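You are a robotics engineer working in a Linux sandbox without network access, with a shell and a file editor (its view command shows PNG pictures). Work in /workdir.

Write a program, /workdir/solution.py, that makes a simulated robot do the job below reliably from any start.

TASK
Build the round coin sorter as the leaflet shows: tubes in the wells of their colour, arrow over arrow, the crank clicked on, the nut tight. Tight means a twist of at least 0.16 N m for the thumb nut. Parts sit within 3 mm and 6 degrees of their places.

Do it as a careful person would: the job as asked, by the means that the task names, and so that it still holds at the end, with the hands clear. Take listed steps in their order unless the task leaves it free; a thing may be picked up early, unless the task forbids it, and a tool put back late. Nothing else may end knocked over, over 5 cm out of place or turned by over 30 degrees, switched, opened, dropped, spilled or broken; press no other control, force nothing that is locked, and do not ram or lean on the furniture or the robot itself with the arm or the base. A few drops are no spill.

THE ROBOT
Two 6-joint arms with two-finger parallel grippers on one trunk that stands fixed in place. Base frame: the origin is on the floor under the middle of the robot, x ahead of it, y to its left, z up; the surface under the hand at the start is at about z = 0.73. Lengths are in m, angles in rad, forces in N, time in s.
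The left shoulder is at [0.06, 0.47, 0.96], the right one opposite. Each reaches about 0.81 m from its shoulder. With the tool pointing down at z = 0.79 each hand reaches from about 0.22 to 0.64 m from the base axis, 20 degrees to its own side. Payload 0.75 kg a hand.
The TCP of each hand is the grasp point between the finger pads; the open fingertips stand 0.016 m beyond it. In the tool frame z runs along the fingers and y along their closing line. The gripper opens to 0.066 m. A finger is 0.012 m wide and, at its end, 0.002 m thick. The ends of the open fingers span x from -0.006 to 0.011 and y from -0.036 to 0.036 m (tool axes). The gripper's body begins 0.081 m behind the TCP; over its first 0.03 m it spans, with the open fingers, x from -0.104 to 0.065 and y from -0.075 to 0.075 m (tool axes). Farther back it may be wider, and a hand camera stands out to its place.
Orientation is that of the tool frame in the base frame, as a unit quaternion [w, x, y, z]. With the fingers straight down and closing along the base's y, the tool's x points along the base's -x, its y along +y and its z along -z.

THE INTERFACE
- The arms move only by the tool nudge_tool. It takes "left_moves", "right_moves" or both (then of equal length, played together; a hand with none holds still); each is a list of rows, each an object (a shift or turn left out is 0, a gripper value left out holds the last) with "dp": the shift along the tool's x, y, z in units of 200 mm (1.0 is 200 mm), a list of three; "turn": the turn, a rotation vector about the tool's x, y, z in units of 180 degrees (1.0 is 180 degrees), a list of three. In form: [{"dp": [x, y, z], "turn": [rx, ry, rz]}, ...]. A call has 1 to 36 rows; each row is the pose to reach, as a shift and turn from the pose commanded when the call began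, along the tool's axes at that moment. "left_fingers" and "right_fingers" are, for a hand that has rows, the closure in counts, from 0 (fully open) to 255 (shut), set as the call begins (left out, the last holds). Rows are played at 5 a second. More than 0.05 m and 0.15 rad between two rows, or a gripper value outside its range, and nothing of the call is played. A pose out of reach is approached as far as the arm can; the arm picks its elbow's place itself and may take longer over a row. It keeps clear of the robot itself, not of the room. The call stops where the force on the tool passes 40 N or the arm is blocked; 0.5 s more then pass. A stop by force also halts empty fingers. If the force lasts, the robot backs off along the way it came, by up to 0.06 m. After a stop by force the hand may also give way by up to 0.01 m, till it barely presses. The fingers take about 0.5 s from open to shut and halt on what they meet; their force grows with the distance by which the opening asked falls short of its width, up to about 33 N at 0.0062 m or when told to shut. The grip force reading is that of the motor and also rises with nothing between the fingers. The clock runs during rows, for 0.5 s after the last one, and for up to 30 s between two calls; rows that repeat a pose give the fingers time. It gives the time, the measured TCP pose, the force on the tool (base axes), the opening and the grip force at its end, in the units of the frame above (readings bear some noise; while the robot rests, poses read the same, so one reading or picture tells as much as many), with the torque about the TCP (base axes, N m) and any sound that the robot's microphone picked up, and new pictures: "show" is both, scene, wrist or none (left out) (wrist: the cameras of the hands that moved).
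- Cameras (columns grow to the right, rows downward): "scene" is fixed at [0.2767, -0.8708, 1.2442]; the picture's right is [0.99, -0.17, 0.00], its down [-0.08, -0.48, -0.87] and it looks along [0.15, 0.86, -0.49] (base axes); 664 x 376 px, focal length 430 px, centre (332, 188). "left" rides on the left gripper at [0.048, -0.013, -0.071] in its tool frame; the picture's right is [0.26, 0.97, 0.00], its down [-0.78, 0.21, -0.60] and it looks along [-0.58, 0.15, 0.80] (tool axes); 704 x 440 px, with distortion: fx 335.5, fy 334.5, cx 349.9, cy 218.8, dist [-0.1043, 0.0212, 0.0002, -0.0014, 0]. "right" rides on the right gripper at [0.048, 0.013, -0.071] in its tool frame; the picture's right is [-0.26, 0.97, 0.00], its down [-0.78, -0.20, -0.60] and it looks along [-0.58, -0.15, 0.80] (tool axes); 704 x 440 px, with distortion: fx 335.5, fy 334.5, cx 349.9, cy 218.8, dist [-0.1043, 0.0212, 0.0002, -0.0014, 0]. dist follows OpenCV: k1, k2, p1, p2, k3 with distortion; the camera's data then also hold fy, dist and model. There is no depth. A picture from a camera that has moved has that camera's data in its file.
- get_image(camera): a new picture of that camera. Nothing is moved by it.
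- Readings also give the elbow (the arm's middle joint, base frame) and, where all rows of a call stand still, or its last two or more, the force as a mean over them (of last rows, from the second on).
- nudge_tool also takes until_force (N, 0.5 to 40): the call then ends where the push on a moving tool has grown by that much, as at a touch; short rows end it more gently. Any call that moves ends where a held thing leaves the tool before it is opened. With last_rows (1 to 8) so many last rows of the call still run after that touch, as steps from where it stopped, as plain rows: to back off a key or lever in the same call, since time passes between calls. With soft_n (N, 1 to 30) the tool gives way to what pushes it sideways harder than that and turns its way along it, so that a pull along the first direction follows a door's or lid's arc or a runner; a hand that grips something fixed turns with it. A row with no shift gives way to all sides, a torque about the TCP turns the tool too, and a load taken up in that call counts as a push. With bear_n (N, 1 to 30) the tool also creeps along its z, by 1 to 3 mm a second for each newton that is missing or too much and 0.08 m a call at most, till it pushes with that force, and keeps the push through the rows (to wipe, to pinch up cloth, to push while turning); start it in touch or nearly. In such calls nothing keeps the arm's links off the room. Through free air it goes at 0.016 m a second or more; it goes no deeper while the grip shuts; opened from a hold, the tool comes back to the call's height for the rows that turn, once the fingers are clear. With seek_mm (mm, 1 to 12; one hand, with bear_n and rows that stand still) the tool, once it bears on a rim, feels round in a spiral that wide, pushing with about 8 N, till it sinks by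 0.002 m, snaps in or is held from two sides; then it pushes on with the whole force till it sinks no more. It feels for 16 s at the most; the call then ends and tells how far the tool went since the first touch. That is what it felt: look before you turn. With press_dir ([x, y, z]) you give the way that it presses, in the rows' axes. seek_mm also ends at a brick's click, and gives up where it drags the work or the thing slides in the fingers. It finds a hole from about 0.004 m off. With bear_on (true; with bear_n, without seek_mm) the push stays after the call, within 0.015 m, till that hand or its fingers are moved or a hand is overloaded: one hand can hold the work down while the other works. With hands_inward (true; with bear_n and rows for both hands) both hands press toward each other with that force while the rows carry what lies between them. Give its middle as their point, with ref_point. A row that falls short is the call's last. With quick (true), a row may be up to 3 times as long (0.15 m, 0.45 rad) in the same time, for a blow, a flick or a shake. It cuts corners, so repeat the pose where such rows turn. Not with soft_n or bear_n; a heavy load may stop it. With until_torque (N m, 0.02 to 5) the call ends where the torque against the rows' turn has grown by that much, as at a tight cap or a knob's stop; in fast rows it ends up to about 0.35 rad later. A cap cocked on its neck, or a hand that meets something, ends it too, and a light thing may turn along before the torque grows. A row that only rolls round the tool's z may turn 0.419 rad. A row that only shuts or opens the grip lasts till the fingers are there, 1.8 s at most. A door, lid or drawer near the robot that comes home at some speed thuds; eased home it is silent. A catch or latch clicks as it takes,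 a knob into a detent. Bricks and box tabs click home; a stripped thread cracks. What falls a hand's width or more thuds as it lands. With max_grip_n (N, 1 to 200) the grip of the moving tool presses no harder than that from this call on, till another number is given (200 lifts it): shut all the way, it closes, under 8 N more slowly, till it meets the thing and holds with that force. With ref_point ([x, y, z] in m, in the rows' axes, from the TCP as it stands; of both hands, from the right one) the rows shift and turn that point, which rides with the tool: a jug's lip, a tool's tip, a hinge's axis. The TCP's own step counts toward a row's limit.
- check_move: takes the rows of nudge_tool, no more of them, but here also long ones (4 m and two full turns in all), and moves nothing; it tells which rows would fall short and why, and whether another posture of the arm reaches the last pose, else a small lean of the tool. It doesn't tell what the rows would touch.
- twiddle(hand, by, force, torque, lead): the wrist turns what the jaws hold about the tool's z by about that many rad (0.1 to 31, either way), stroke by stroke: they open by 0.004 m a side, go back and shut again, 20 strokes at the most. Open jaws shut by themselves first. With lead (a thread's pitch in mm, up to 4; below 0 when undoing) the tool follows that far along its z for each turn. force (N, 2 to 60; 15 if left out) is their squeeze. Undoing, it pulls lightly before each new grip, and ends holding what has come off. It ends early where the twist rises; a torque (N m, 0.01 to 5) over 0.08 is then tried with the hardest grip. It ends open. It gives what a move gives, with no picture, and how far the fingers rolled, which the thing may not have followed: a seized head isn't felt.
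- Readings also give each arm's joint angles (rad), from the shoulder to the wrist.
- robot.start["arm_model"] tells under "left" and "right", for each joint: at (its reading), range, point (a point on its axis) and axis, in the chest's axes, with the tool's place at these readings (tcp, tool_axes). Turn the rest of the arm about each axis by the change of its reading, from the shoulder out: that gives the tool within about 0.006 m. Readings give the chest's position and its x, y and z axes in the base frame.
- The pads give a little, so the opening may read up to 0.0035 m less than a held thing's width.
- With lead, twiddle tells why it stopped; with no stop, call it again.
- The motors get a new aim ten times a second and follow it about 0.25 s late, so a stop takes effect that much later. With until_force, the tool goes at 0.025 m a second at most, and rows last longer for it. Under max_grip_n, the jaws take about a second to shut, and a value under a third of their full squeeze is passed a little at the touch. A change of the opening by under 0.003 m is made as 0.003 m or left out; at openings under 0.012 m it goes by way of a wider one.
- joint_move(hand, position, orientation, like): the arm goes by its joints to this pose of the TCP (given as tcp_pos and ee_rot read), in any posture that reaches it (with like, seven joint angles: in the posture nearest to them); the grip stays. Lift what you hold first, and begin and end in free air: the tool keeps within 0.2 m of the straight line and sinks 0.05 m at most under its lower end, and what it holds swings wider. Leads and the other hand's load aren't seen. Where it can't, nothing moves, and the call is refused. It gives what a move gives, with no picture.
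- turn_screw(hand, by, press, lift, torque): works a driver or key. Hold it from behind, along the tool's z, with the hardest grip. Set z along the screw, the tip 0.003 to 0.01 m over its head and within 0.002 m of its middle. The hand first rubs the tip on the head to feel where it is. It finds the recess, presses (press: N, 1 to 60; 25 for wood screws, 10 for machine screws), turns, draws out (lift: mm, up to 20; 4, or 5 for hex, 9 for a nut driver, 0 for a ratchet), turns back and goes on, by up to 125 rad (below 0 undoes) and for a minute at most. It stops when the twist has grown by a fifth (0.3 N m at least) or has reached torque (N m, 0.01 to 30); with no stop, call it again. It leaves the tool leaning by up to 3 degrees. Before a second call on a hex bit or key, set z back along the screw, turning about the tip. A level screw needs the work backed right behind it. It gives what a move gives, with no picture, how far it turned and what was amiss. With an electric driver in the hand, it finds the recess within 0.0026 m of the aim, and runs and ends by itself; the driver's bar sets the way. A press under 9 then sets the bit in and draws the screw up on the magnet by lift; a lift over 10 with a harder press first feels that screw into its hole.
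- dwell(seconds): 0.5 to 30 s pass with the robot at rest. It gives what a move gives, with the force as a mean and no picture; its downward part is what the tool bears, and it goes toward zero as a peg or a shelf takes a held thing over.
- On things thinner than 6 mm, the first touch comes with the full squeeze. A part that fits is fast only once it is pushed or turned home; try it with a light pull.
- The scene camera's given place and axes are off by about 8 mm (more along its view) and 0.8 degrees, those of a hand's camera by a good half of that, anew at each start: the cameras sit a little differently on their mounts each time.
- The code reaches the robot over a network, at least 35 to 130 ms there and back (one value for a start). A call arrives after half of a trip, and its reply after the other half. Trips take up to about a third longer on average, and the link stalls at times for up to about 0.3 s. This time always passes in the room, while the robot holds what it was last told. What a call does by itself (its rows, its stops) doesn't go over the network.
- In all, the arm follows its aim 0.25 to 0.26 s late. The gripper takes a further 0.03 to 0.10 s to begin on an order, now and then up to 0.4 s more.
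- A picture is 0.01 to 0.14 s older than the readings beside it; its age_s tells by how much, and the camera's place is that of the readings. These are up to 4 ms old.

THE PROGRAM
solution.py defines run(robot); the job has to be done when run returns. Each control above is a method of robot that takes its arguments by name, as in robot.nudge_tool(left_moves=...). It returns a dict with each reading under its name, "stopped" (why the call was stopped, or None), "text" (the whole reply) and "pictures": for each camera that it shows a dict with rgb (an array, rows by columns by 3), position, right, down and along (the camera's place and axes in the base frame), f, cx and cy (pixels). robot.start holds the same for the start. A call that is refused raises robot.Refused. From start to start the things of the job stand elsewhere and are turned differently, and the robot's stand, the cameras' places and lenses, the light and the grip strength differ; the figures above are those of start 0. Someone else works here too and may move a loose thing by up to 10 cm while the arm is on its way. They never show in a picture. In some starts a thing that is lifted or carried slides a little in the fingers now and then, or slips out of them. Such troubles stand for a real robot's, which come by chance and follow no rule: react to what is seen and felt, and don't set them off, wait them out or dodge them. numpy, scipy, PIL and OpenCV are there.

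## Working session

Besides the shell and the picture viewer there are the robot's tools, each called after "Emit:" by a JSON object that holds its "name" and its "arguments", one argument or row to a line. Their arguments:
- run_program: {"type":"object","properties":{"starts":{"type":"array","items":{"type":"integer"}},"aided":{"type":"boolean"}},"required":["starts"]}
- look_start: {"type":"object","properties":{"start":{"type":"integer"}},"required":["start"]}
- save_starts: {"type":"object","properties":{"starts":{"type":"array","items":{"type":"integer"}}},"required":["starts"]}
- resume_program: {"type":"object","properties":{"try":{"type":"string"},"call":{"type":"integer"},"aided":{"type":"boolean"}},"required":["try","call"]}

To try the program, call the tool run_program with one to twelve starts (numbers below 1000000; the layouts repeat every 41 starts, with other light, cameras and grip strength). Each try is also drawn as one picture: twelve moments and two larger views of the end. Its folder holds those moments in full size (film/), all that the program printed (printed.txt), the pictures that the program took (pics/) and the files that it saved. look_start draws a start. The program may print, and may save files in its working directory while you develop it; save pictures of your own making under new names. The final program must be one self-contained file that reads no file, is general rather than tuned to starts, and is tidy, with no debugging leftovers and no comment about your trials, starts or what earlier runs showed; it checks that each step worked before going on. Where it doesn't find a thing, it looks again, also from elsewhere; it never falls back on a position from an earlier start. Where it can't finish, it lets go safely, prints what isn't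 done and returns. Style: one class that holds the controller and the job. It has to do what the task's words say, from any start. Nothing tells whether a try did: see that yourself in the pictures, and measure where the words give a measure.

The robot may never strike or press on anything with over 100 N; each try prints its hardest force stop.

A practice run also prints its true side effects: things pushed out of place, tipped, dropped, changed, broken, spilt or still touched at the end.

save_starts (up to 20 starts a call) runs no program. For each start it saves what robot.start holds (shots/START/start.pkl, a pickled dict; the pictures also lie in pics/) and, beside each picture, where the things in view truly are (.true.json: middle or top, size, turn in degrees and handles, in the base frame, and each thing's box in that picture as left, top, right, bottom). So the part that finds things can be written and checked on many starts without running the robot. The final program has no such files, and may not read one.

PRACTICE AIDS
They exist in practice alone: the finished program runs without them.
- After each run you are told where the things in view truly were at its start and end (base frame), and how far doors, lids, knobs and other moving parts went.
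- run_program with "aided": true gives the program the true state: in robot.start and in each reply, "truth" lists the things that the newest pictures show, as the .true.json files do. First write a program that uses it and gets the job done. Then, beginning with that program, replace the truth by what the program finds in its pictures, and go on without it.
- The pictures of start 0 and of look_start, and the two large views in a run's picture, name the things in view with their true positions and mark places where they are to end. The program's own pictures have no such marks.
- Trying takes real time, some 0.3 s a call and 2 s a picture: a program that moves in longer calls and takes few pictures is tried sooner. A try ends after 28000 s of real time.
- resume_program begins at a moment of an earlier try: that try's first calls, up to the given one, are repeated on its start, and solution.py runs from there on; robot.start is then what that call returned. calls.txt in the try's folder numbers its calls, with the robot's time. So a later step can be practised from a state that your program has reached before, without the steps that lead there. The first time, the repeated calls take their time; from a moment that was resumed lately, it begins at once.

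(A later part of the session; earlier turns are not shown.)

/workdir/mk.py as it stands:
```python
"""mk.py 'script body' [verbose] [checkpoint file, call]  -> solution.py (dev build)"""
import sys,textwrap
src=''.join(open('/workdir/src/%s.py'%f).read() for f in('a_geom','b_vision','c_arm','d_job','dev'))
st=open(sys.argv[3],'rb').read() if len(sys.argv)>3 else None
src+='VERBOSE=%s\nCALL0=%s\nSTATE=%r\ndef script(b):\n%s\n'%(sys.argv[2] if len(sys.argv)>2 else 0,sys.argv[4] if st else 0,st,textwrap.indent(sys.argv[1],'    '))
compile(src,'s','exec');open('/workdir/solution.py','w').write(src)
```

```bash
cd /workdir; cut -c1-220 runs/015_start0/printed.txt
```

```text
[445 736] == checkpoint crank
[446 740]   plan crank right yaw 50 tilt 0 stretch 0.401 0.561
[448 744]   spot crank None 
[450 746]   spot crank [ 411.4 -272.6  732.8] y13.1 l0.0 
[450 746]   plan crank right yaw 50 tilt 0 stretch 0.404 0.561
[452 751]   spot crank [ 410.7 -272.2  733.1] y12.7 l0.0 [-0.7  0.4  0.3]
[452 751]   plan crank right yaw 50 tilt 0 stretch 0.404 0.561
[453 753]    settle 0 [0.4 0.6 1.4] [-0.1 -0.2 -0.3]
[455 756]    lower (0.015,) [-0.4 -0.2 -0.6] [-0.1 -0.1 -0.3] off [ 0.7 -4.7 -0.6  4.3 -4.4 -6.6] [0.7, -0.3, 4.8] 0.0477
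[455 756]    settle 0 [-0.4 -0.2 -0.6] [-0.1 -0.1 -0.3]
[456 757]   grasp crank True 34.8 36.0
[459 764]   grip n144 s0.68 d[0.2 0.7 0.1] r[-0.   0.2 -0.8]
[459 764]   sorter n347 s0.76 d[-0.5 -0.2  0.4] r[0.1 0.1 0.1]
[460 765]    settle 0 [-0.  -0.2 -0.9] [0.  0.1 0.3]
[465 772]    lower (0.006, 0.0025) [0.2 0.5 0.7] [ 0.2 -0.2  0.1] off [ 1.5 -4.2 -4.3 -0.9  1.3  3.2] [6.6, 9.5, 7.4] 0.0348
   ~~ 470 heard: snap
[471 779]   CLICK True 6
[475 784]   sorter n762 s0.76 d[ 0.4 -0.1 -0.1] r[ 0.  -0.1 -0. ]
[475 784] INSPECT crank True [ 0.4  0.5 -0.1] [-0.3 -0.5  0.4]
[475 784] == checkpoint collar
[475 784]   plan collar right yaw 50 tilt 0 stretch 0.328 0.564
[477 788]   spot collar [ 296.  -246.3  733.3] y0.0 l0.0 [-1.3  0.1 -0.3]
[477 788]   plan collar right yaw 50 tilt 0 stretch 0.327 0.564
[478 790]    settle 0 [-0.4 -0.9  0.2] [-0.   0.2 -0.3]
[480 793]    lower (0.015,) [-1.2 -1.5  0. ] [-0.2  0.3 -0.3] off [  3.6  -3.7   0.9  -1.4 -10.1   1.3] [-1.8, -1.3, 5.5] 0.0359
[481 794]    settle 1 [-0.2  0.1 -0.7] [0.2 0.  0. ]
[482 796]   grasp collar True 22.6 24.0
[485 802]   grip n57 s0.95 d[ 0.   0.7 -0.1] r[-0.1  0.5  0. ]
[485 802]   sorter n495 s0.68 d[-0.4  0.1  0.1] r[-0.1 -0.1 -0.1]
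[490 808]    settle 4 [ 0.3 -0.4 -0.1] [-0.1 -0.1 -0.2]
[492 810]    lower (0.006, 0.0025) [-1.3 -0.8 -0.4] [-0.3 -0.2 -0.1] off [-0.2 -7.6 -6.1  1.7  3.4 -3.1] [-8.5, -14.9, -0.8] 0.0226
[496 816]   sorter n892 s0.76 d[ 0.4 -0.3  0. ] r[ 0.  -0.2  0.1]
[496 816] INSPECT collar True [-0.9 -0.7  0.1] [ 0.1 -0.  -0. ]
[496 816] == checkpoint thumb nut
[496 816]   plan thumb nut right yaw 45 tilt 0 stretch 0.453 0.565
[498 821]   spot thumb nut [ 510.  -427.9  733.9] y-30.5 l0.0 [-1.4  1.9  0.9]
[498 821]   plan thumb nut right yaw 45 tilt 0 stretch 0.452 0.565
[499 824]    settle 0 [-0.9  0.5 -0.8] [ 0.  -0.1 -0.1]
[501 827]    lower (0.015,) [-1.6  0.8  0. ] [ 0.1 -0.  -0.3] off [ 1.1 -4.9 -2.3 -0.1 -2.5 -1. ] [-0.6, 0.0, 4.6] 0.0389
[504 830]    settle 3 [-0.3  0.4 -0.3] [-0.1 -0.4  0.4]
[505 832]   grasp thumb nut True 26.3 27.4
[508 840]   grip n60 s1.00 d[-0.1  1.7 -0. ] r[-0.3 -0.  -0.2]
[508 840]   sorter n577 s0.70 d[-0.5  0.5 -0.1] r[-0.1 -0.  -0.1]
[517 850]    settle 8 [ 0.7  0.1 -0.7] [-0.4  0.3 -0.2]
[519 852]    lower (0.006, 0.0025) [0.2 0.  0.3] [-0.6  0.6 -0.2] off [  1.3 -14.    6.5   0.3  -9.8  -0.8] [0.0, -0.7, 3.8] 0.0263
[520 855]    roll 2.40 q6 2.390 True [ 0.7  0.7 24.8] T 0.04 [5.3, 8.0, 8.4] 26.3
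[522 860]    roll -2.80 q6 -2.801 True [-0.2 -0.  21.9] T -0.05 [-0.6, -0.4, 2.1] 43.3
[524 863]    settle 1 [-0.1 -0.   0.5] [ 0.1 -0.1 -0.1]
[526 872]    roll 2.40 q6 2.391 True [-0.3 -0.5 21.1] T 0.03 [10.1, 16.5, -1.1] 26.3
[528 877]    roll -2.80 q6 -2.799 True [-0.6 -0.2 21.8] T -0.04 [4.6, 8.2, -2.1] 43.3
[529 878]    settle 0 [0.3 1.1 0.9] [ 0.3 -0.2 -0. ]
[531 889]    roll 2.40 q6 2.393 True [ 0.5  2.1 17.3] T 0.03 [4.5, 8.7, 6.0] 26.6
[533 894]    roll -2.80 q6 -2.796 True [ 0.7  2.6 16.4] T -0.01 [1.6, 4.7, 3.4] 43.7
[536 897]    settle 3 [0.7 0.7 3.2] [-0.5  0.3  0.2]
[538 907]    roll 2.40 q6 2.388 True [ 0.6  0.3 20.1] T 0.08 [-6.9, -10.5, 0.0] 27.0
[540 912]    roll -2.80 q6 -2.793 True [ 0.5 -0.2 20.3] T -0.06 [-1.3, -4.1, 1.9] 44.0
[540 912]    settle 0 [ 0.4 -0.3  2.3] [-0.5  0.3 -0. ]
[542 922]    roll 2.40 q6 2.391 True [ 0.9  0.3 19.5] T 0.09 [8.9, 13.7, 7.2] 27.0
[544 927]    roll -2.80 q6 -2.796 True [ 0.4 -0.9 17.8] T -0.03 [-2.2, -3.9, 0.0] 44.0
[544 927]    settle 0 [ 0.3 -0.9 -0.2] [-0.6  0.2 -0. ]
[546 938]    roll 2.40 q6 2.400 True [ 0.4 -0.2 17.1] T 0.05 [7.0, 10.7, 5.0] 27.0
[548 943]    roll -2.80 q6 -2.798 True [ 0.4 -0.6 18.1] T -0.04 [-3.0, -4.4, 0.2] 44.0
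[548 943]    settle 0 [ 0.3 -0.7  0.1] [-0.8  0.3 -0. ]
[550 954]    roll 2.40 q6 2.396 True [ 0.4 -0.  17.1] T 0.01 [6.9, 11.8, 4.6] 26.6
[552 959]    roll -2.80 q6 -2.796 True [ 0.4 -0.8 16.3] T -0.01 [-2.3, -4.0, -0.2] 43.7
[552 959]    settle 0 [ 0.3 -0.9 -1.7] [-0.8  0.3 -0. ]
   !! stopped 554 stopped in row 24 (right hand): the torque grew by the amount asked; the commanded pose is now the measured one
[555 967]    roll 2.40 q6 1.659 False [ 0.2  0.5 16.3] T 0.01 [0.1, -0.8, -2.0] 26.3
[556 968]    roll 1.70 q6 1.698 True [ 0.6  0.3 16.3] T 0.02 [4.9, 7.0, 0.2] 26.3
[557 969]    roll 1.74 q6 1.730 True [ 0.4  0.3 16.4] T 0.07 [-1.8, -4.9, -3.8] 26.3
[558 970]    roll 1.78 q6 1.771 True [ 0.3  0.4 16.6] T 0.07 [-4.1, -5.6, -3.0] 26.3
[559 972]    roll 1.82 q6 1.798 True [ 0.2  0.4 16.8] T 0.32 [-3.7, -6.7, -3.4] 26.3
[560 972]    roll 1.86 q6 1.841 True [ 0.1  0.3 16.9] T 0.34 [-4.7, -7.6, -3.7] 26.3
[561 973]   SCREW True
[562 973] == checkpoint tight
[563 975]    roll 1.88 q6 1.858 True [-0.1  0.4 17.3] T 0.38 [0.7, -1.5, -2.5] 26.3
[564 976]    roll 1.92 q6 1.892 True [-0.2  0.4 17.3] T 0.37 [0.2, -1.1, -2.1] 26.3
[565 977]    roll 1.96 q6 1.932 True [-0.3  0.4 17.4] T 0.37 [0.1, -4.7, -3.7] 26.3
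[566 978]    roll 2.00 q6 1.972 True [-0.3  0.4 17.4] T 0.37 [0.7, 0.5, -1.3] 26.3
[567 979]    roll 2.04 q6 2.010 True [-0.4  0.4 17.5] T 0.39 [-2.8, -5.9, -3.8] 26.3
[568 980]    roll 2.08 q6 2.047 True [-0.6  0.6 17.6] T 0.51 [-2.3, -5.5, -3.1] 26.3
[569 981]    roll 2.12 q6 2.089 True [-1.   0.8 17.5] T 0.45 [-5.5, -10.7, -5.3] 26.3
[570 982]    roll 2.16 q6 2.134 True [-1.3  1.  17.7] T 0.39 [-3.6, -7.1, -3.8] 26.6
[571 983]    roll 2.20 q6 2.172 True [-1.5  1.1 17.8] T 0.38 [3.4, 4.2, -0.7] 26.6
[572 984]    roll 2.24 q6 2.227 True [-1.7  1.6 17.7] T 0.16 [1.9, 4.3, -1.2] 26.3
[573 985]    roll 2.28 q6 2.268 True [-1.9  1.6 17.7] T 0.14 [2.7, 4.4, -1.6] 26.3
[574 986]    roll 2.32 q6 2.312 True [-1.5  1.6 17.7] T 0.16 [3.2, 6.8, -0.2] 25.9
[575 987]    roll 2.36 q6 2.341 True [-1.6  1.8 17.7] T 0.22 [1.5, 2.2, -2.6] 25.9
[576 988]    roll 2.40 q6 2.377 True [-1.8  1.9 17.6] T 0.26 [8.9, 17.3, 1.6] 25.5
[577 989]    roll 2.44 q6 2.415 True [-1.8  2.2 17.1] T 0.33 [-0.9, -1.0, -3.5] 25.9
[578 990]    roll 2.48 q6 2.463 True [-1.8  2.2 17.1] T 0.16 [4.7, 10.1, -1.0] 25.2
[579 992]    roll 2.52 q6 2.506 True [-1.4  1.8 16.6] T 0.16 [1.9, 3.9, -1.9] 24.8
[580 993]    roll 2.56 q6 2.553 True [-1.   1.2 17.8] T 0.04 [-2.0, -3.7, -3.4] 22.9
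[581 994]    roll 2.60 q6 2.596 True [-1.   0.8 16.9] T 0.0 [-1.1, -1.8, -2.0] 22.6
[582 995]    roll 2.64 q6 2.631 True [-0.9  0.8 16.9] T 0.09 [-1.8, -4.5, -3.4] 22.6
[583 996]    roll 2.68 q6 2.664 True [-1.2  1.1 17.1] T 0.22 [-3.1, -6.1, -4.1] 22.6
[584 997]    roll 2.72 q6 2.714 True [-0.9  1.  17.3] T 0.09 [-0.2, -1.4, -2.6] 22.2
   !! stopped 585 stopped in row 2 (right hand): the held thing left the tool; the commanded pose is now the measured one
[586 1000]    roll 2.76 q6 2.758 False [-0.6  3.7 20.6] T -0.02 [10.0, 16.5, 2.8] 0.0
[587 1001]    roll 2.80 q6 2.789 True [-0.6  3.8 20.6] T 0.02 [5.7, 10.7, 1.2] 0.0
[588 1002]    roll 2.84 q6 2.829 True [-0.6  3.8 20.6] T 0.03 [5.2, 10.9, -0.2] 0.0
[589 1003]    roll 2.88 q6 2.870 True [-0.5  3.9 20.7] T 0.02 [9.5, 15.4, 1.8] 0.0
[590 1004]    roll 2.92 q6 2.910 True [-0.6  3.8 20.7] T 0.03 [6.3, 10.1, 0.4] 0.0
[596 1017]   sorter n881 s0.20 d[ 1.3  0.1 -0.9] r[-0.2  0.1  0.5]
[596 1017] INSPECT thumb nut False [ 0.  -0.8 16.2] [-0.4 -0.3  0.9]
[596 1017] == checkpoint end
real 1079 s
```

```bash
cd /workdir && cp solution.py v/last_dev.py && python3 mk.py "print('T0',time.time())
for a in b.arms: b.relax(a)
b.calibrate(b.arms[0],FIRST_VIEWS)
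print('T1',time.time())" 0
```

```text
(no output)
```

Emit:
{"name": "run_program", "arguments": {
  "starts": [1,2,3,4,5,6]
}}

```text
start 1: the program ran to its end; ended at 26 s after 13 calls; force stops 0; side effects: none; picture: runs/016_start1/film.png
truly, at the start (base frame, m): round coin sorter base middle [0.519, -0.094, 0.741], turned -89.0 degrees; five pence tube middle [0.45, 0.278, 0.771], turned -90.0 degrees; one penny tube middle [0.37, 0.344, 0.771], turned -90.0 degrees; twenty pence tube middle [0.45, 0.146, 0.771], turned -90.0 degrees; one pound tube middle [0.37, 0.212, 0.771], turned -90.0 degrees; ten pence tube middle [0.45, 0.344, 0.771], turned -90.0 degrees; two pence tube middle [0.37, 0.278, 0.771], turned -90.0 degrees; fifty pence tube middle [0.37, 0.146, 0.771], turned -90.0 degrees; two pound tube middle [0.45, 0.212, 0.771], turned -90.0 degrees; pillar middle [0.555, 0.2, 0.78], turned -90.0 degrees; pillar middle [0.62, 0.2, 0.78], turned -90.0 degrees; pillar middle [0.555, 0.14, 0.78], turned -90.0 degrees; pillar middle [0.62, 0.14, 0.78], turned -90.0 degrees; gauge plate middle [0.561, -0.322, 0.766], turned -89.0 degrees; hopper ring middle [0.39, -0.428, 0.746], turned -89.0 degrees; coin wheel middle [0.59, 0.307, 0.747], turned -90.0 degrees
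truly, at the end (base frame, m): round coin sorter base middle [0.519, -0.094, 0.741], turned -89.0 degrees; five pence tube middle [0.45, 0.278, 0.771], turned -90.0 degrees; one penny tube middle [0.37, 0.344, 0.771], turned -90.0 degrees; twenty pence tube middle [0.45, 0.146, 0.771], turned -90.0 degrees; one pound tube middle [0.37, 0.212, 0.771], turned -90.0 degrees; ten pence tube middle [0.45, 0.344, 0.771], turned -90.0 degrees; two pence tube middle [0.37, 0.278, 0.771], turned -90.0 degrees; fifty pence tube middle [0.37, 0.146, 0.771], turned -90.0 degrees; two pound tube middle [0.45, 0.212, 0.771], turned -90.0 degrees; pillar middle [0.555, 0.2, 0.78], turned -90.0 degrees; pillar middle [0.62, 0.2, 0.78], turned -90.0 degrees; pillar middle [0.555, 0.14, 0.78], turned -90.0 degrees; pillar middle [0.62, 0.14, 0.78], turned -90.0 degrees; gauge plate middle [0.561, -0.322, 0.766], turned -89.0 degrees; hopper ring middle [0.39, -0.428, 0.746], turned -89.0 degrees; coin wheel middle [0.59, 0.307, 0.747], turned -90.0 degrees
T0 1798218664.3503883
[13 26] cal right misfit 2.6 [ 0.  -0.6 -0.5  2.3  0.9 -2.5] [-3.2  0.2 -1.5] [ 0.2  0.3 -0. ] [-17.8   5.9  -5.1  -3. ] [-0.   0.  -5.3] gains [ 85.  99. 116.] [516.2 -86.6 752. ] y1.6 l0.0
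T1 1798218724.1914735
[13 26] == checkpoint end
real 60 s

start 2: the program ran to its end; ended at 24 s after 13 calls; force stops 0; side effects: none; picture: runs/016_start2/film.png
truly, at the start (base frame, m): round coin sorter base middle [0.465, 0.065, 0.741], turned -93.0 degrees; five pence tube middle [0.4, 0.428, 0.771], turned -90.0 degrees; one penny tube middle [0.32, 0.494, 0.771], turned -90.0 degrees; twenty pence tube middle [0.4, 0.296, 0.771], turned -90.0 degrees; one pound tube middle [0.32, 0.362, 0.771], turned -90.0 degrees; ten pence tube middle [0.4, 0.494, 0.771], turned -90.0 degrees; two pence tube middle [0.32, 0.428, 0.771], turned -90.0 degrees; fifty pence tube middle [0.32, 0.296, 0.771], turned -90.0 degrees; two pound tube middle [0.4, 0.362, 0.771], turned -90.0 degrees; pillar middle [0.505, 0.35, 0.78], turned -90.0 degrees; pillar middle [0.57, 0.35, 0.78], turned -90.0 degrees; pillar middle [0.505, 0.29, 0.78], turned -90.0 degrees; pillar middle [0.57, 0.29, 0.78], turned -90.0 degrees; gauge plate middle [0.51, -0.177, 0.766], turned -89.0 degrees; hopper ring middle [0.339, -0.283, 0.746], turned -89.0 degrees; coin wheel middle [0.54, 0.457, 0.747], turned -90.0 degrees
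truly, at the end (base frame, m): round coin sorter base middle [0.465, 0.065, 0.741], turned -93.0 degrees; five pence tube middle [0.4, 0.428, 0.771], turned -90.0 degrees; one penny tube middle [0.32, 0.494, 0.771], turned -90.0 degrees; twenty pence tube middle [0.4, 0.296, 0.771], turned -90.0 degrees; one pound tube middle [0.32, 0.362, 0.771], turned -90.0 degrees; ten pence tube middle [0.4, 0.494, 0.771], turned -90.0 degrees; two pence tube middle [0.32, 0.428, 0.771], turned -90.0 degrees; fifty pence tube middle [0.32, 0.296, 0.771], turned -90.0 degrees; two pound tube middle [0.4, 0.362, 0.771], turned -90.0 degrees; pillar middle [0.505, 0.35, 0.78], turned -90.0 degrees; pillar middle [0.57, 0.35, 0.78], turned -90.0 degrees; pillar middle [0.505, 0.29, 0.78], turned -90.0 degrees; pillar middle [0.57, 0.29, 0.78], turned -90.0 degrees; gauge plate middle [0.51, -0.177, 0.766], turned -89.0 degrees; hopper ring middle [0.339, -0.283, 0.746], turned -89.0 degrees; coin wheel middle [0.54, 0.457, 0.747], turned -90.0 degrees
T0 1798218668.3592644
[13 24] cal right misfit 1.4 [-0.  -0.6 -0.2  3.5 -0.4  1.2] [-2.1 -2.   1.6] [-0.2 -0.2  0. ] [-7.2  5.2  1.5  9.6] [-0.  0. -3.] gains [ 93. 100. 107.] [461.5  75.2 752. ] y-2.2 l0.0
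T1 1798218727.3304834
[13 24] == checkpoint end
real 59 s

start 3: the program ran to its end; ended at 24 s after 13 calls; force stops 0; side effects: none; picture: runs/016_start3/film.png
truly, at the start (base frame, m): round coin sorter base middle [0.465, 0.035, 0.741], turned -91.0 degrees; five pence tube middle [0.4, 0.378, 0.771], turned -90.0 degrees; one penny tube middle [0.32, 0.444, 0.771], turned -90.0 degrees; twenty pence tube middle [0.4, 0.246, 0.771], turned -90.0 degrees; one pound tube middle [0.32, 0.312, 0.771], turned -90.0 degrees; ten pence tube middle [0.4, 0.444, 0.771], turned -90.0 degrees; two pence tube middle [0.32, 0.378, 0.771], turned -90.0 degrees; fifty pence tube middle [0.32, 0.246, 0.771], turned -90.0 degrees; two pound tube middle [0.4, 0.312, 0.771], turned -90.0 degrees; pillar middle [0.505, 0.3, 0.78], turned -90.0 degrees; pillar middle [0.57, 0.3, 0.78], turned -90.0 degrees; pillar middle [0.505, 0.24, 0.78], turned -90.0 degrees; pillar middle [0.57, 0.24, 0.78], turned -90.0 degrees; gauge plate middle [0.519, -0.22, 0.766], turned -88.0 degrees; hopper ring middle [0.349, -0.327, 0.746], turned -88.0 degrees; coin wheel middle [0.54, 0.407, 0.747], turned -90.0 degrees
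truly, at the end (base frame, m): round coin sorter base middle [0.465, 0.035, 0.741], turned -91.0 degrees; five pence tube middle [0.4, 0.378, 0.771], turned -90.0 degrees; one penny tube middle [0.32, 0.444, 0.771], turned -90.0 degrees; twenty pence tube middle [0.4, 0.246, 0.771], turned -90.0 degrees; one pound tube middle [0.32, 0.312, 0.771], turned -90.0 degrees; ten pence tube middle [0.4, 0.444, 0.771], turned -90.0 degrees; two pence tube middle [0.32, 0.378, 0.771], turned -90.0 degrees; fifty pence tube middle [0.32, 0.246, 0.771], turned -90.0 degrees; two pound tube middle [0.4, 0.312, 0.771], turned -90.0 degrees; pillar middle [0.505, 0.3, 0.78], turned -90.0 degrees; pillar middle [0.57, 0.3, 0.78], turned -90.0 degrees; pillar middle [0.505, 0.24, 0.78], turned -90.0 degrees; pillar middle [0.57, 0.24, 0.78], turned -90.0 degrees; gauge plate middle [0.519, -0.22, 0.766], turned -88.0 degrees; hopper ring middle [0.349, -0.327, 0.746], turned -88.0 degrees; coin wheel middle [0.54, 0.407, 0.747], turned -90.0 degrees
T0 1798218668.7279017
[13 24] cal right misfit 3.2 [ 0.   0.1 -0.6 -2.6  1.5  0.5] [ 6.3 -2.9 -5.3] [-0.3 -0.1  0. ] [  3.  -11.8  -5.4  -0.7] [-0.   0.  -0.5] gains [ 95.  99. 106.] [472.2  26.4 752. ] y-2.9 l0.0
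T1 1798218722.137207
[13 24] == checkpoint end
real 53 s

start 4: the program ran to its end; ended at 25 s after 13 calls; force stops 0; side effects: none; picture: runs/016_start4/film.png
truly, at the start (base frame, m): round coin sorter base middle [0.436, 0.07, 0.741], turned -76.0 degrees; five pence tube middle [0.4, 0.428, 0.771], turned -90.0 degrees; one penny tube middle [0.32, 0.494, 0.771], turned -90.0 degrees; twenty pence tube middle [0.4, 0.296, 0.771], turned -90.0 degrees; one pound tube middle [0.32, 0.362, 0.771], turned -90.0 degrees; ten pence tube middle [0.4, 0.494, 0.771], turned -90.0 degrees; two pence tube middle [0.32, 0.428, 0.771], turned -90.0 degrees; fifty pence tube middle [0.32, 0.296, 0.771], turned -90.0 degrees; two pound tube middle [0.4, 0.362, 0.771], turned -90.0 degrees; pillar middle [0.505, 0.35, 0.78], turned -90.0 degrees; pillar middle [0.57, 0.35, 0.78], turned -90.0 degrees; pillar middle [0.505, 0.29, 0.78], turned -90.0 degrees; pillar middle [0.57, 0.29, 0.78], turned -90.0 degrees; gauge plate middle [0.525, -0.206, 0.766], turned -92.0 degrees; hopper ring middle [0.347, -0.301, 0.746], turned -92.0 degrees; coin wheel middle [0.54, 0.457, 0.747], turned -90.0 degrees
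truly, at the end (base frame, m): round coin sorter base middle [0.436, 0.07, 0.741], turned -76.0 degrees; five pence tube middle [0.4, 0.428, 0.771], turned -90.0 degrees; one penny tube middle [0.32, 0.494, 0.771], turned -90.0 degrees; twenty pence tube middle [0.4, 0.296, 0.771], turned -90.0 degrees; one pound tube middle [0.32, 0.362, 0.771], turned -90.0 degrees; ten pence tube middle [0.4, 0.494, 0.771], turned -90.0 degrees; two pence tube middle [0.32, 0.428, 0.771], turned -90.0 degrees; fifty pence tube middle [0.32, 0.296, 0.771], turned -90.0 degrees; two pound tube middle [0.4, 0.362, 0.771], turned -90.0 degrees; pillar middle [0.505, 0.35, 0.78], turned -90.0 degrees; pillar middle [0.57, 0.35, 0.78], turned -90.0 degrees; pillar middle [0.505, 0.29, 0.78], turned -90.0 degrees; pillar middle [0.57, 0.29, 0.78], turned -90.0 degrees; gauge plate middle [0.525, -0.206, 0.766], turned -92.0 degrees; hopper ring middle [0.347, -0.301, 0.746], turned -92.0 degrees; coin wheel middle [0.54, 0.457, 0.747], turned -90.0 degrees
T0 1798218744.3774843
[13 25] cal right misfit 4.2 [-0.   0.6 -0.7  1.8  1.9  1.2] [-0.6  0.7 -6.3] [-0.5 -0.1  0. ] [-0.9 -0.3 -1.9 -5. ] [ 0.  0. -3.] gains [ 95. 100. 105.] [427.3  77.5 752. ] y15.7 l0.0
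T1 1798218782.6057565
[13 25] == checkpoint end
real 38 s

start 5: the program ran to its end; ended at 24 s after 13 calls; force stops 0; side effects: none; picture: runs/016_start5/film.png
truly, at the start (base frame, m): round coin sorter base middle [0.486, -0.034, 0.741], turned -75.0 degrees; five pence tube middle [0.45, 0.328, 0.771], turned -90.0 degrees; one penny tube middle [0.37, 0.394, 0.771], turned -90.0 degrees; twenty pence tube middle [0.45, 0.196, 0.771], turned -90.0 degrees; one pound tube middle [0.37, 0.262, 0.771], turned -90.0 degrees; ten pence tube middle [0.45, 0.394, 0.771], turned -90.0 degrees; two pence tube middle [0.37, 0.328, 0.771], turned -90.0 degrees; fifty pence tube middle [0.37, 0.196, 0.771], turned -90.0 degrees; two pound tube middle [0.45, 0.262, 0.771], turned -90.0 degrees; pillar middle [0.555, 0.25, 0.78], turned -90.0 degrees; pillar middle [0.62, 0.25, 0.78], turned -90.0 degrees; pillar middle [0.555, 0.19, 0.78], turned -90.0 degrees; pillar middle [0.62, 0.19, 0.78], turned -90.0 degrees; gauge plate middle [0.563, -0.262, 0.766], turned -88.0 degrees; hopper ring middle [0.392, -0.369, 0.746], turned -88.0 degrees; coin wheel middle [0.59, 0.357, 0.747], turned -90.0 degrees
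truly, at the end (base frame, m): round coin sorter base middle [0.486, -0.034, 0.741], turned -75.0 degrees; five pence tube middle [0.45, 0.328, 0.771], turned -90.0 degrees; one penny tube middle [0.37, 0.394, 0.771], turned -90.0 degrees; twenty pence tube middle [0.45, 0.196, 0.771], turned -90.0 degrees; one pound tube middle [0.37, 0.262, 0.771], turned -90.0 degrees; ten pence tube middle [0.45, 0.394, 0.771], turned -90.0 degrees; two pence tube middle [0.37, 0.328, 0.771], turned -90.0 degrees; fifty pence tube middle [0.37, 0.196, 0.771], turned -90.0 degrees; two pound tube middle [0.45, 0.262, 0.771], turned -90.0 degrees; pillar middle [0.555, 0.25, 0.78], turned -90.0 degrees; pillar middle [0.62, 0.25, 0.78], turned -90.0 degrees; pillar middle [0.555, 0.19, 0.78], turned -90.0 degrees; pillar middle [0.62, 0.19, 0.78], turned -90.0 degrees; gauge plate middle [0.563, -0.262, 0.766], turned -88.0 degrees; hopper ring middle [0.392, -0.369, 0.746], turned -88.0 degrees; coin wheel middle [0.59, 0.357, 0.747], turned -90.0 degrees
T0 1798218664.4188008
[13 24] cal right misfit 0.8 [ 0.   0.1 -0.1  0.7 -0.5  5.8] [-1.5  1.2 -1. ] [ 0.2 -0.1  0. ] [ 0.6  0.1  0.2 -3.2] [ 0. -0. -1.] gains [ 91.  99. 110.] [487.9 -31.  752. ] y14.8 l0.0
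T1 1798218720.19706
[13 24] == checkpoint end
real 56 s

start 6: the program ran to its end; ended at 25 s after 13 calls; force stops 0; side effects: none; picture: runs/016_start6/film.png
truly, at the start (base frame, m): round coin sorter base middle [0.452, 0.014, 0.741], turned -95.0 degrees; five pence tube middle [0.4, 0.378, 0.771], turned -90.0 degrees; one penny tube middle [0.32, 0.444, 0.771], turned -90.0 degrees; twenty pence tube middle [0.4, 0.246, 0.771], turned -90.0 degrees; one pound tube middle [0.32, 0.312, 0.771], turned -90.0 degrees; ten pence tube middle [0.4, 0.444, 0.771], turned -90.0 degrees; two pence tube middle [0.32, 0.378, 0.771], turned -90.0 degrees; fifty pence tube middle [0.32, 0.246, 0.771], turned -90.0 degrees; two pound tube middle [0.4, 0.312, 0.771], turned -90.0 degrees; pillar middle [0.505, 0.3, 0.78], turned -90.0 degrees; pillar middle [0.57, 0.3, 0.78], turned -90.0 degrees; pillar middle [0.505, 0.24, 0.78], turned -90.0 degrees; pillar middle [0.57, 0.24, 0.78], turned -90.0 degrees; gauge plate middle [0.521, -0.23, 0.766], turned -93.0 degrees; hopper ring middle [0.342, -0.322, 0.746], turned -93.0 degrees; coin wheel middle [0.54, 0.407, 0.747], turned -90.0 degrees
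truly, at the end (base frame, m): round coin sorter base middle [0.452, 0.014, 0.741], turned -95.0 degrees; five pence tube middle [0.4, 0.378, 0.771], turned -90.0 degrees; one penny tube middle [0.32, 0.444, 0.771], turned -90.0 degrees; twenty pence tube middle [0.4, 0.246, 0.771], turned -90.0 degrees; one pound tube middle [0.32, 0.312, 0.771], turned -90.0 degrees; ten pence tube middle [0.4, 0.444, 0.771], turned -90.0 degrees; two pence tube middle [0.32, 0.378, 0.771], turned -90.0 degrees; fifty pence tube middle [0.32, 0.246, 0.771], turned -90.0 degrees; two pound tube middle [0.4, 0.312, 0.771], turned -90.0 degrees; pillar middle [0.505, 0.3, 0.78], turned -90.0 degrees; pillar middle [0.57, 0.3, 0.78], turned -90.0 degrees; pillar middle [0.505, 0.24, 0.78], turned -90.0 degrees; pillar middle [0.57, 0.24, 0.78], turned -90.0 degrees; gauge plate middle [0.521, -0.23, 0.766], turned -93.0 degrees; hopper ring middle [0.342, -0.322, 0.746], turned -93.0 degrees; coin wheel middle [0.54, 0.407, 0.747], turned -90.0 degrees
T0 1798218743.2689223
[13 25] cal right misfit 1.2 [ 0.  -0.   0.  -1.8 -1.8 -1.7] [ 3.9 -3.   1.1] [ 0.4 -0.2  0. ] [-1.8 -4.6 -1.5 -1.8] [ 0.  -0.  -1.7] gains [ 98.  98. 104.] [465.4   8.8 752. ] y-5.6 l0.0
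T1 1798218784.2112281
[13 25] == checkpoint end
real 41 s
```

```bash
cd /workdir; for d in runs/01[6-9]* runs/02*; do echo $d; grep -E '^T[01]|cal |real' $d/printed.txt | cut -c1-200; done
```

```text
runs/016_start1
T0 1798218664.3503883
[13 26] cal right misfit 2.6 [ 0.  -0.6 -0.5  2.3  0.9 -2.5] [-3.2  0.2 -1.5] [ 0.2  0.3 -0. ] [-17.8   5.9  -5.1  -3. ] [-0.   0.  -5.3] gains [ 85.  99. 116.] [516.2 -86.6 752. ] y1.6 l0.0
T1 1798218724.1914735
real 60 s
runs/016_start2
T0 1798218668.3592644
[13 24] cal right misfit 1.4 [-0.  -0.6 -0.2  3.5 -0.4  1.2] [-2.1 -2.   1.6] [-0.2 -0.2  0. ] [-7.2  5.2  1.5  9.6] [-0.  0. -3.] gains [ 93. 100. 107.] [461.5  75.2 752. ] y-2.2 l0.0
T1 1798218727.3304834
real 59 s
runs/016_start3
T0 1798218668.7279017
[13 24] cal right misfit 3.2 [ 0.   0.1 -0.6 -2.6  1.5  0.5] [ 6.3 -2.9 -5.3] [-0.3 -0.1  0. ] [  3.  -11.8  -5.4  -0.7] [-0.   0.  -0.5] gains [ 95.  99. 106.] [472.2  26.4 752. ] y-2.9 l0.0
T1 1798218722.137207
real 53 s
runs/016_start4
T0 1798218744.3774843
[13 25] cal right misfit 4.2 [-0.   0.6 -0.7  1.8  1.9  1.2] [-0.6  0.7 -6.3] [-0.5 -0.1  0. ] [-0.9 -0.3 -1.9 -5. ] [ 0.  0. -3.] gains [ 95. 100. 105.] [427.3  77.5 752. ] y15.7 l0.0
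T1 1798218782.6057565
real 38 s
runs/016_start5
T0 1798218664.4188008
[13 24] cal right misfit 0.8 [ 0.   0.1 -0.1  0.7 -0.5  5.8] [-1.5  1.2 -1. ] [ 0.2 -0.1  0. ] [ 0.6  0.1  0.2 -3.2] [ 0. -0. -1.] gains [ 91.  99. 110.] [487.9 -31.  752. ] y14.8 l0.0
T1 1798218720.19706
real 56 s
runs/016_start6
T0 1798218743.2689223
[13 25] cal right misfit 1.2 [ 0.  -0.   0.  -1.8 -1.8 -1.7] [ 3.9 -3.   1.1] [ 0.4 -0.2  0. ] [-1.8 -4.6 -1.5 -1.8] [ 0.  -0.  -1.7] gains [ 98.  98. 104.] [465.4   8.8 752. ] y-5.6 l0.0
T1 1798218784.2112281
real 41 s
runs/02*grep: runs/02*/printed.txt: No such file or directory
```

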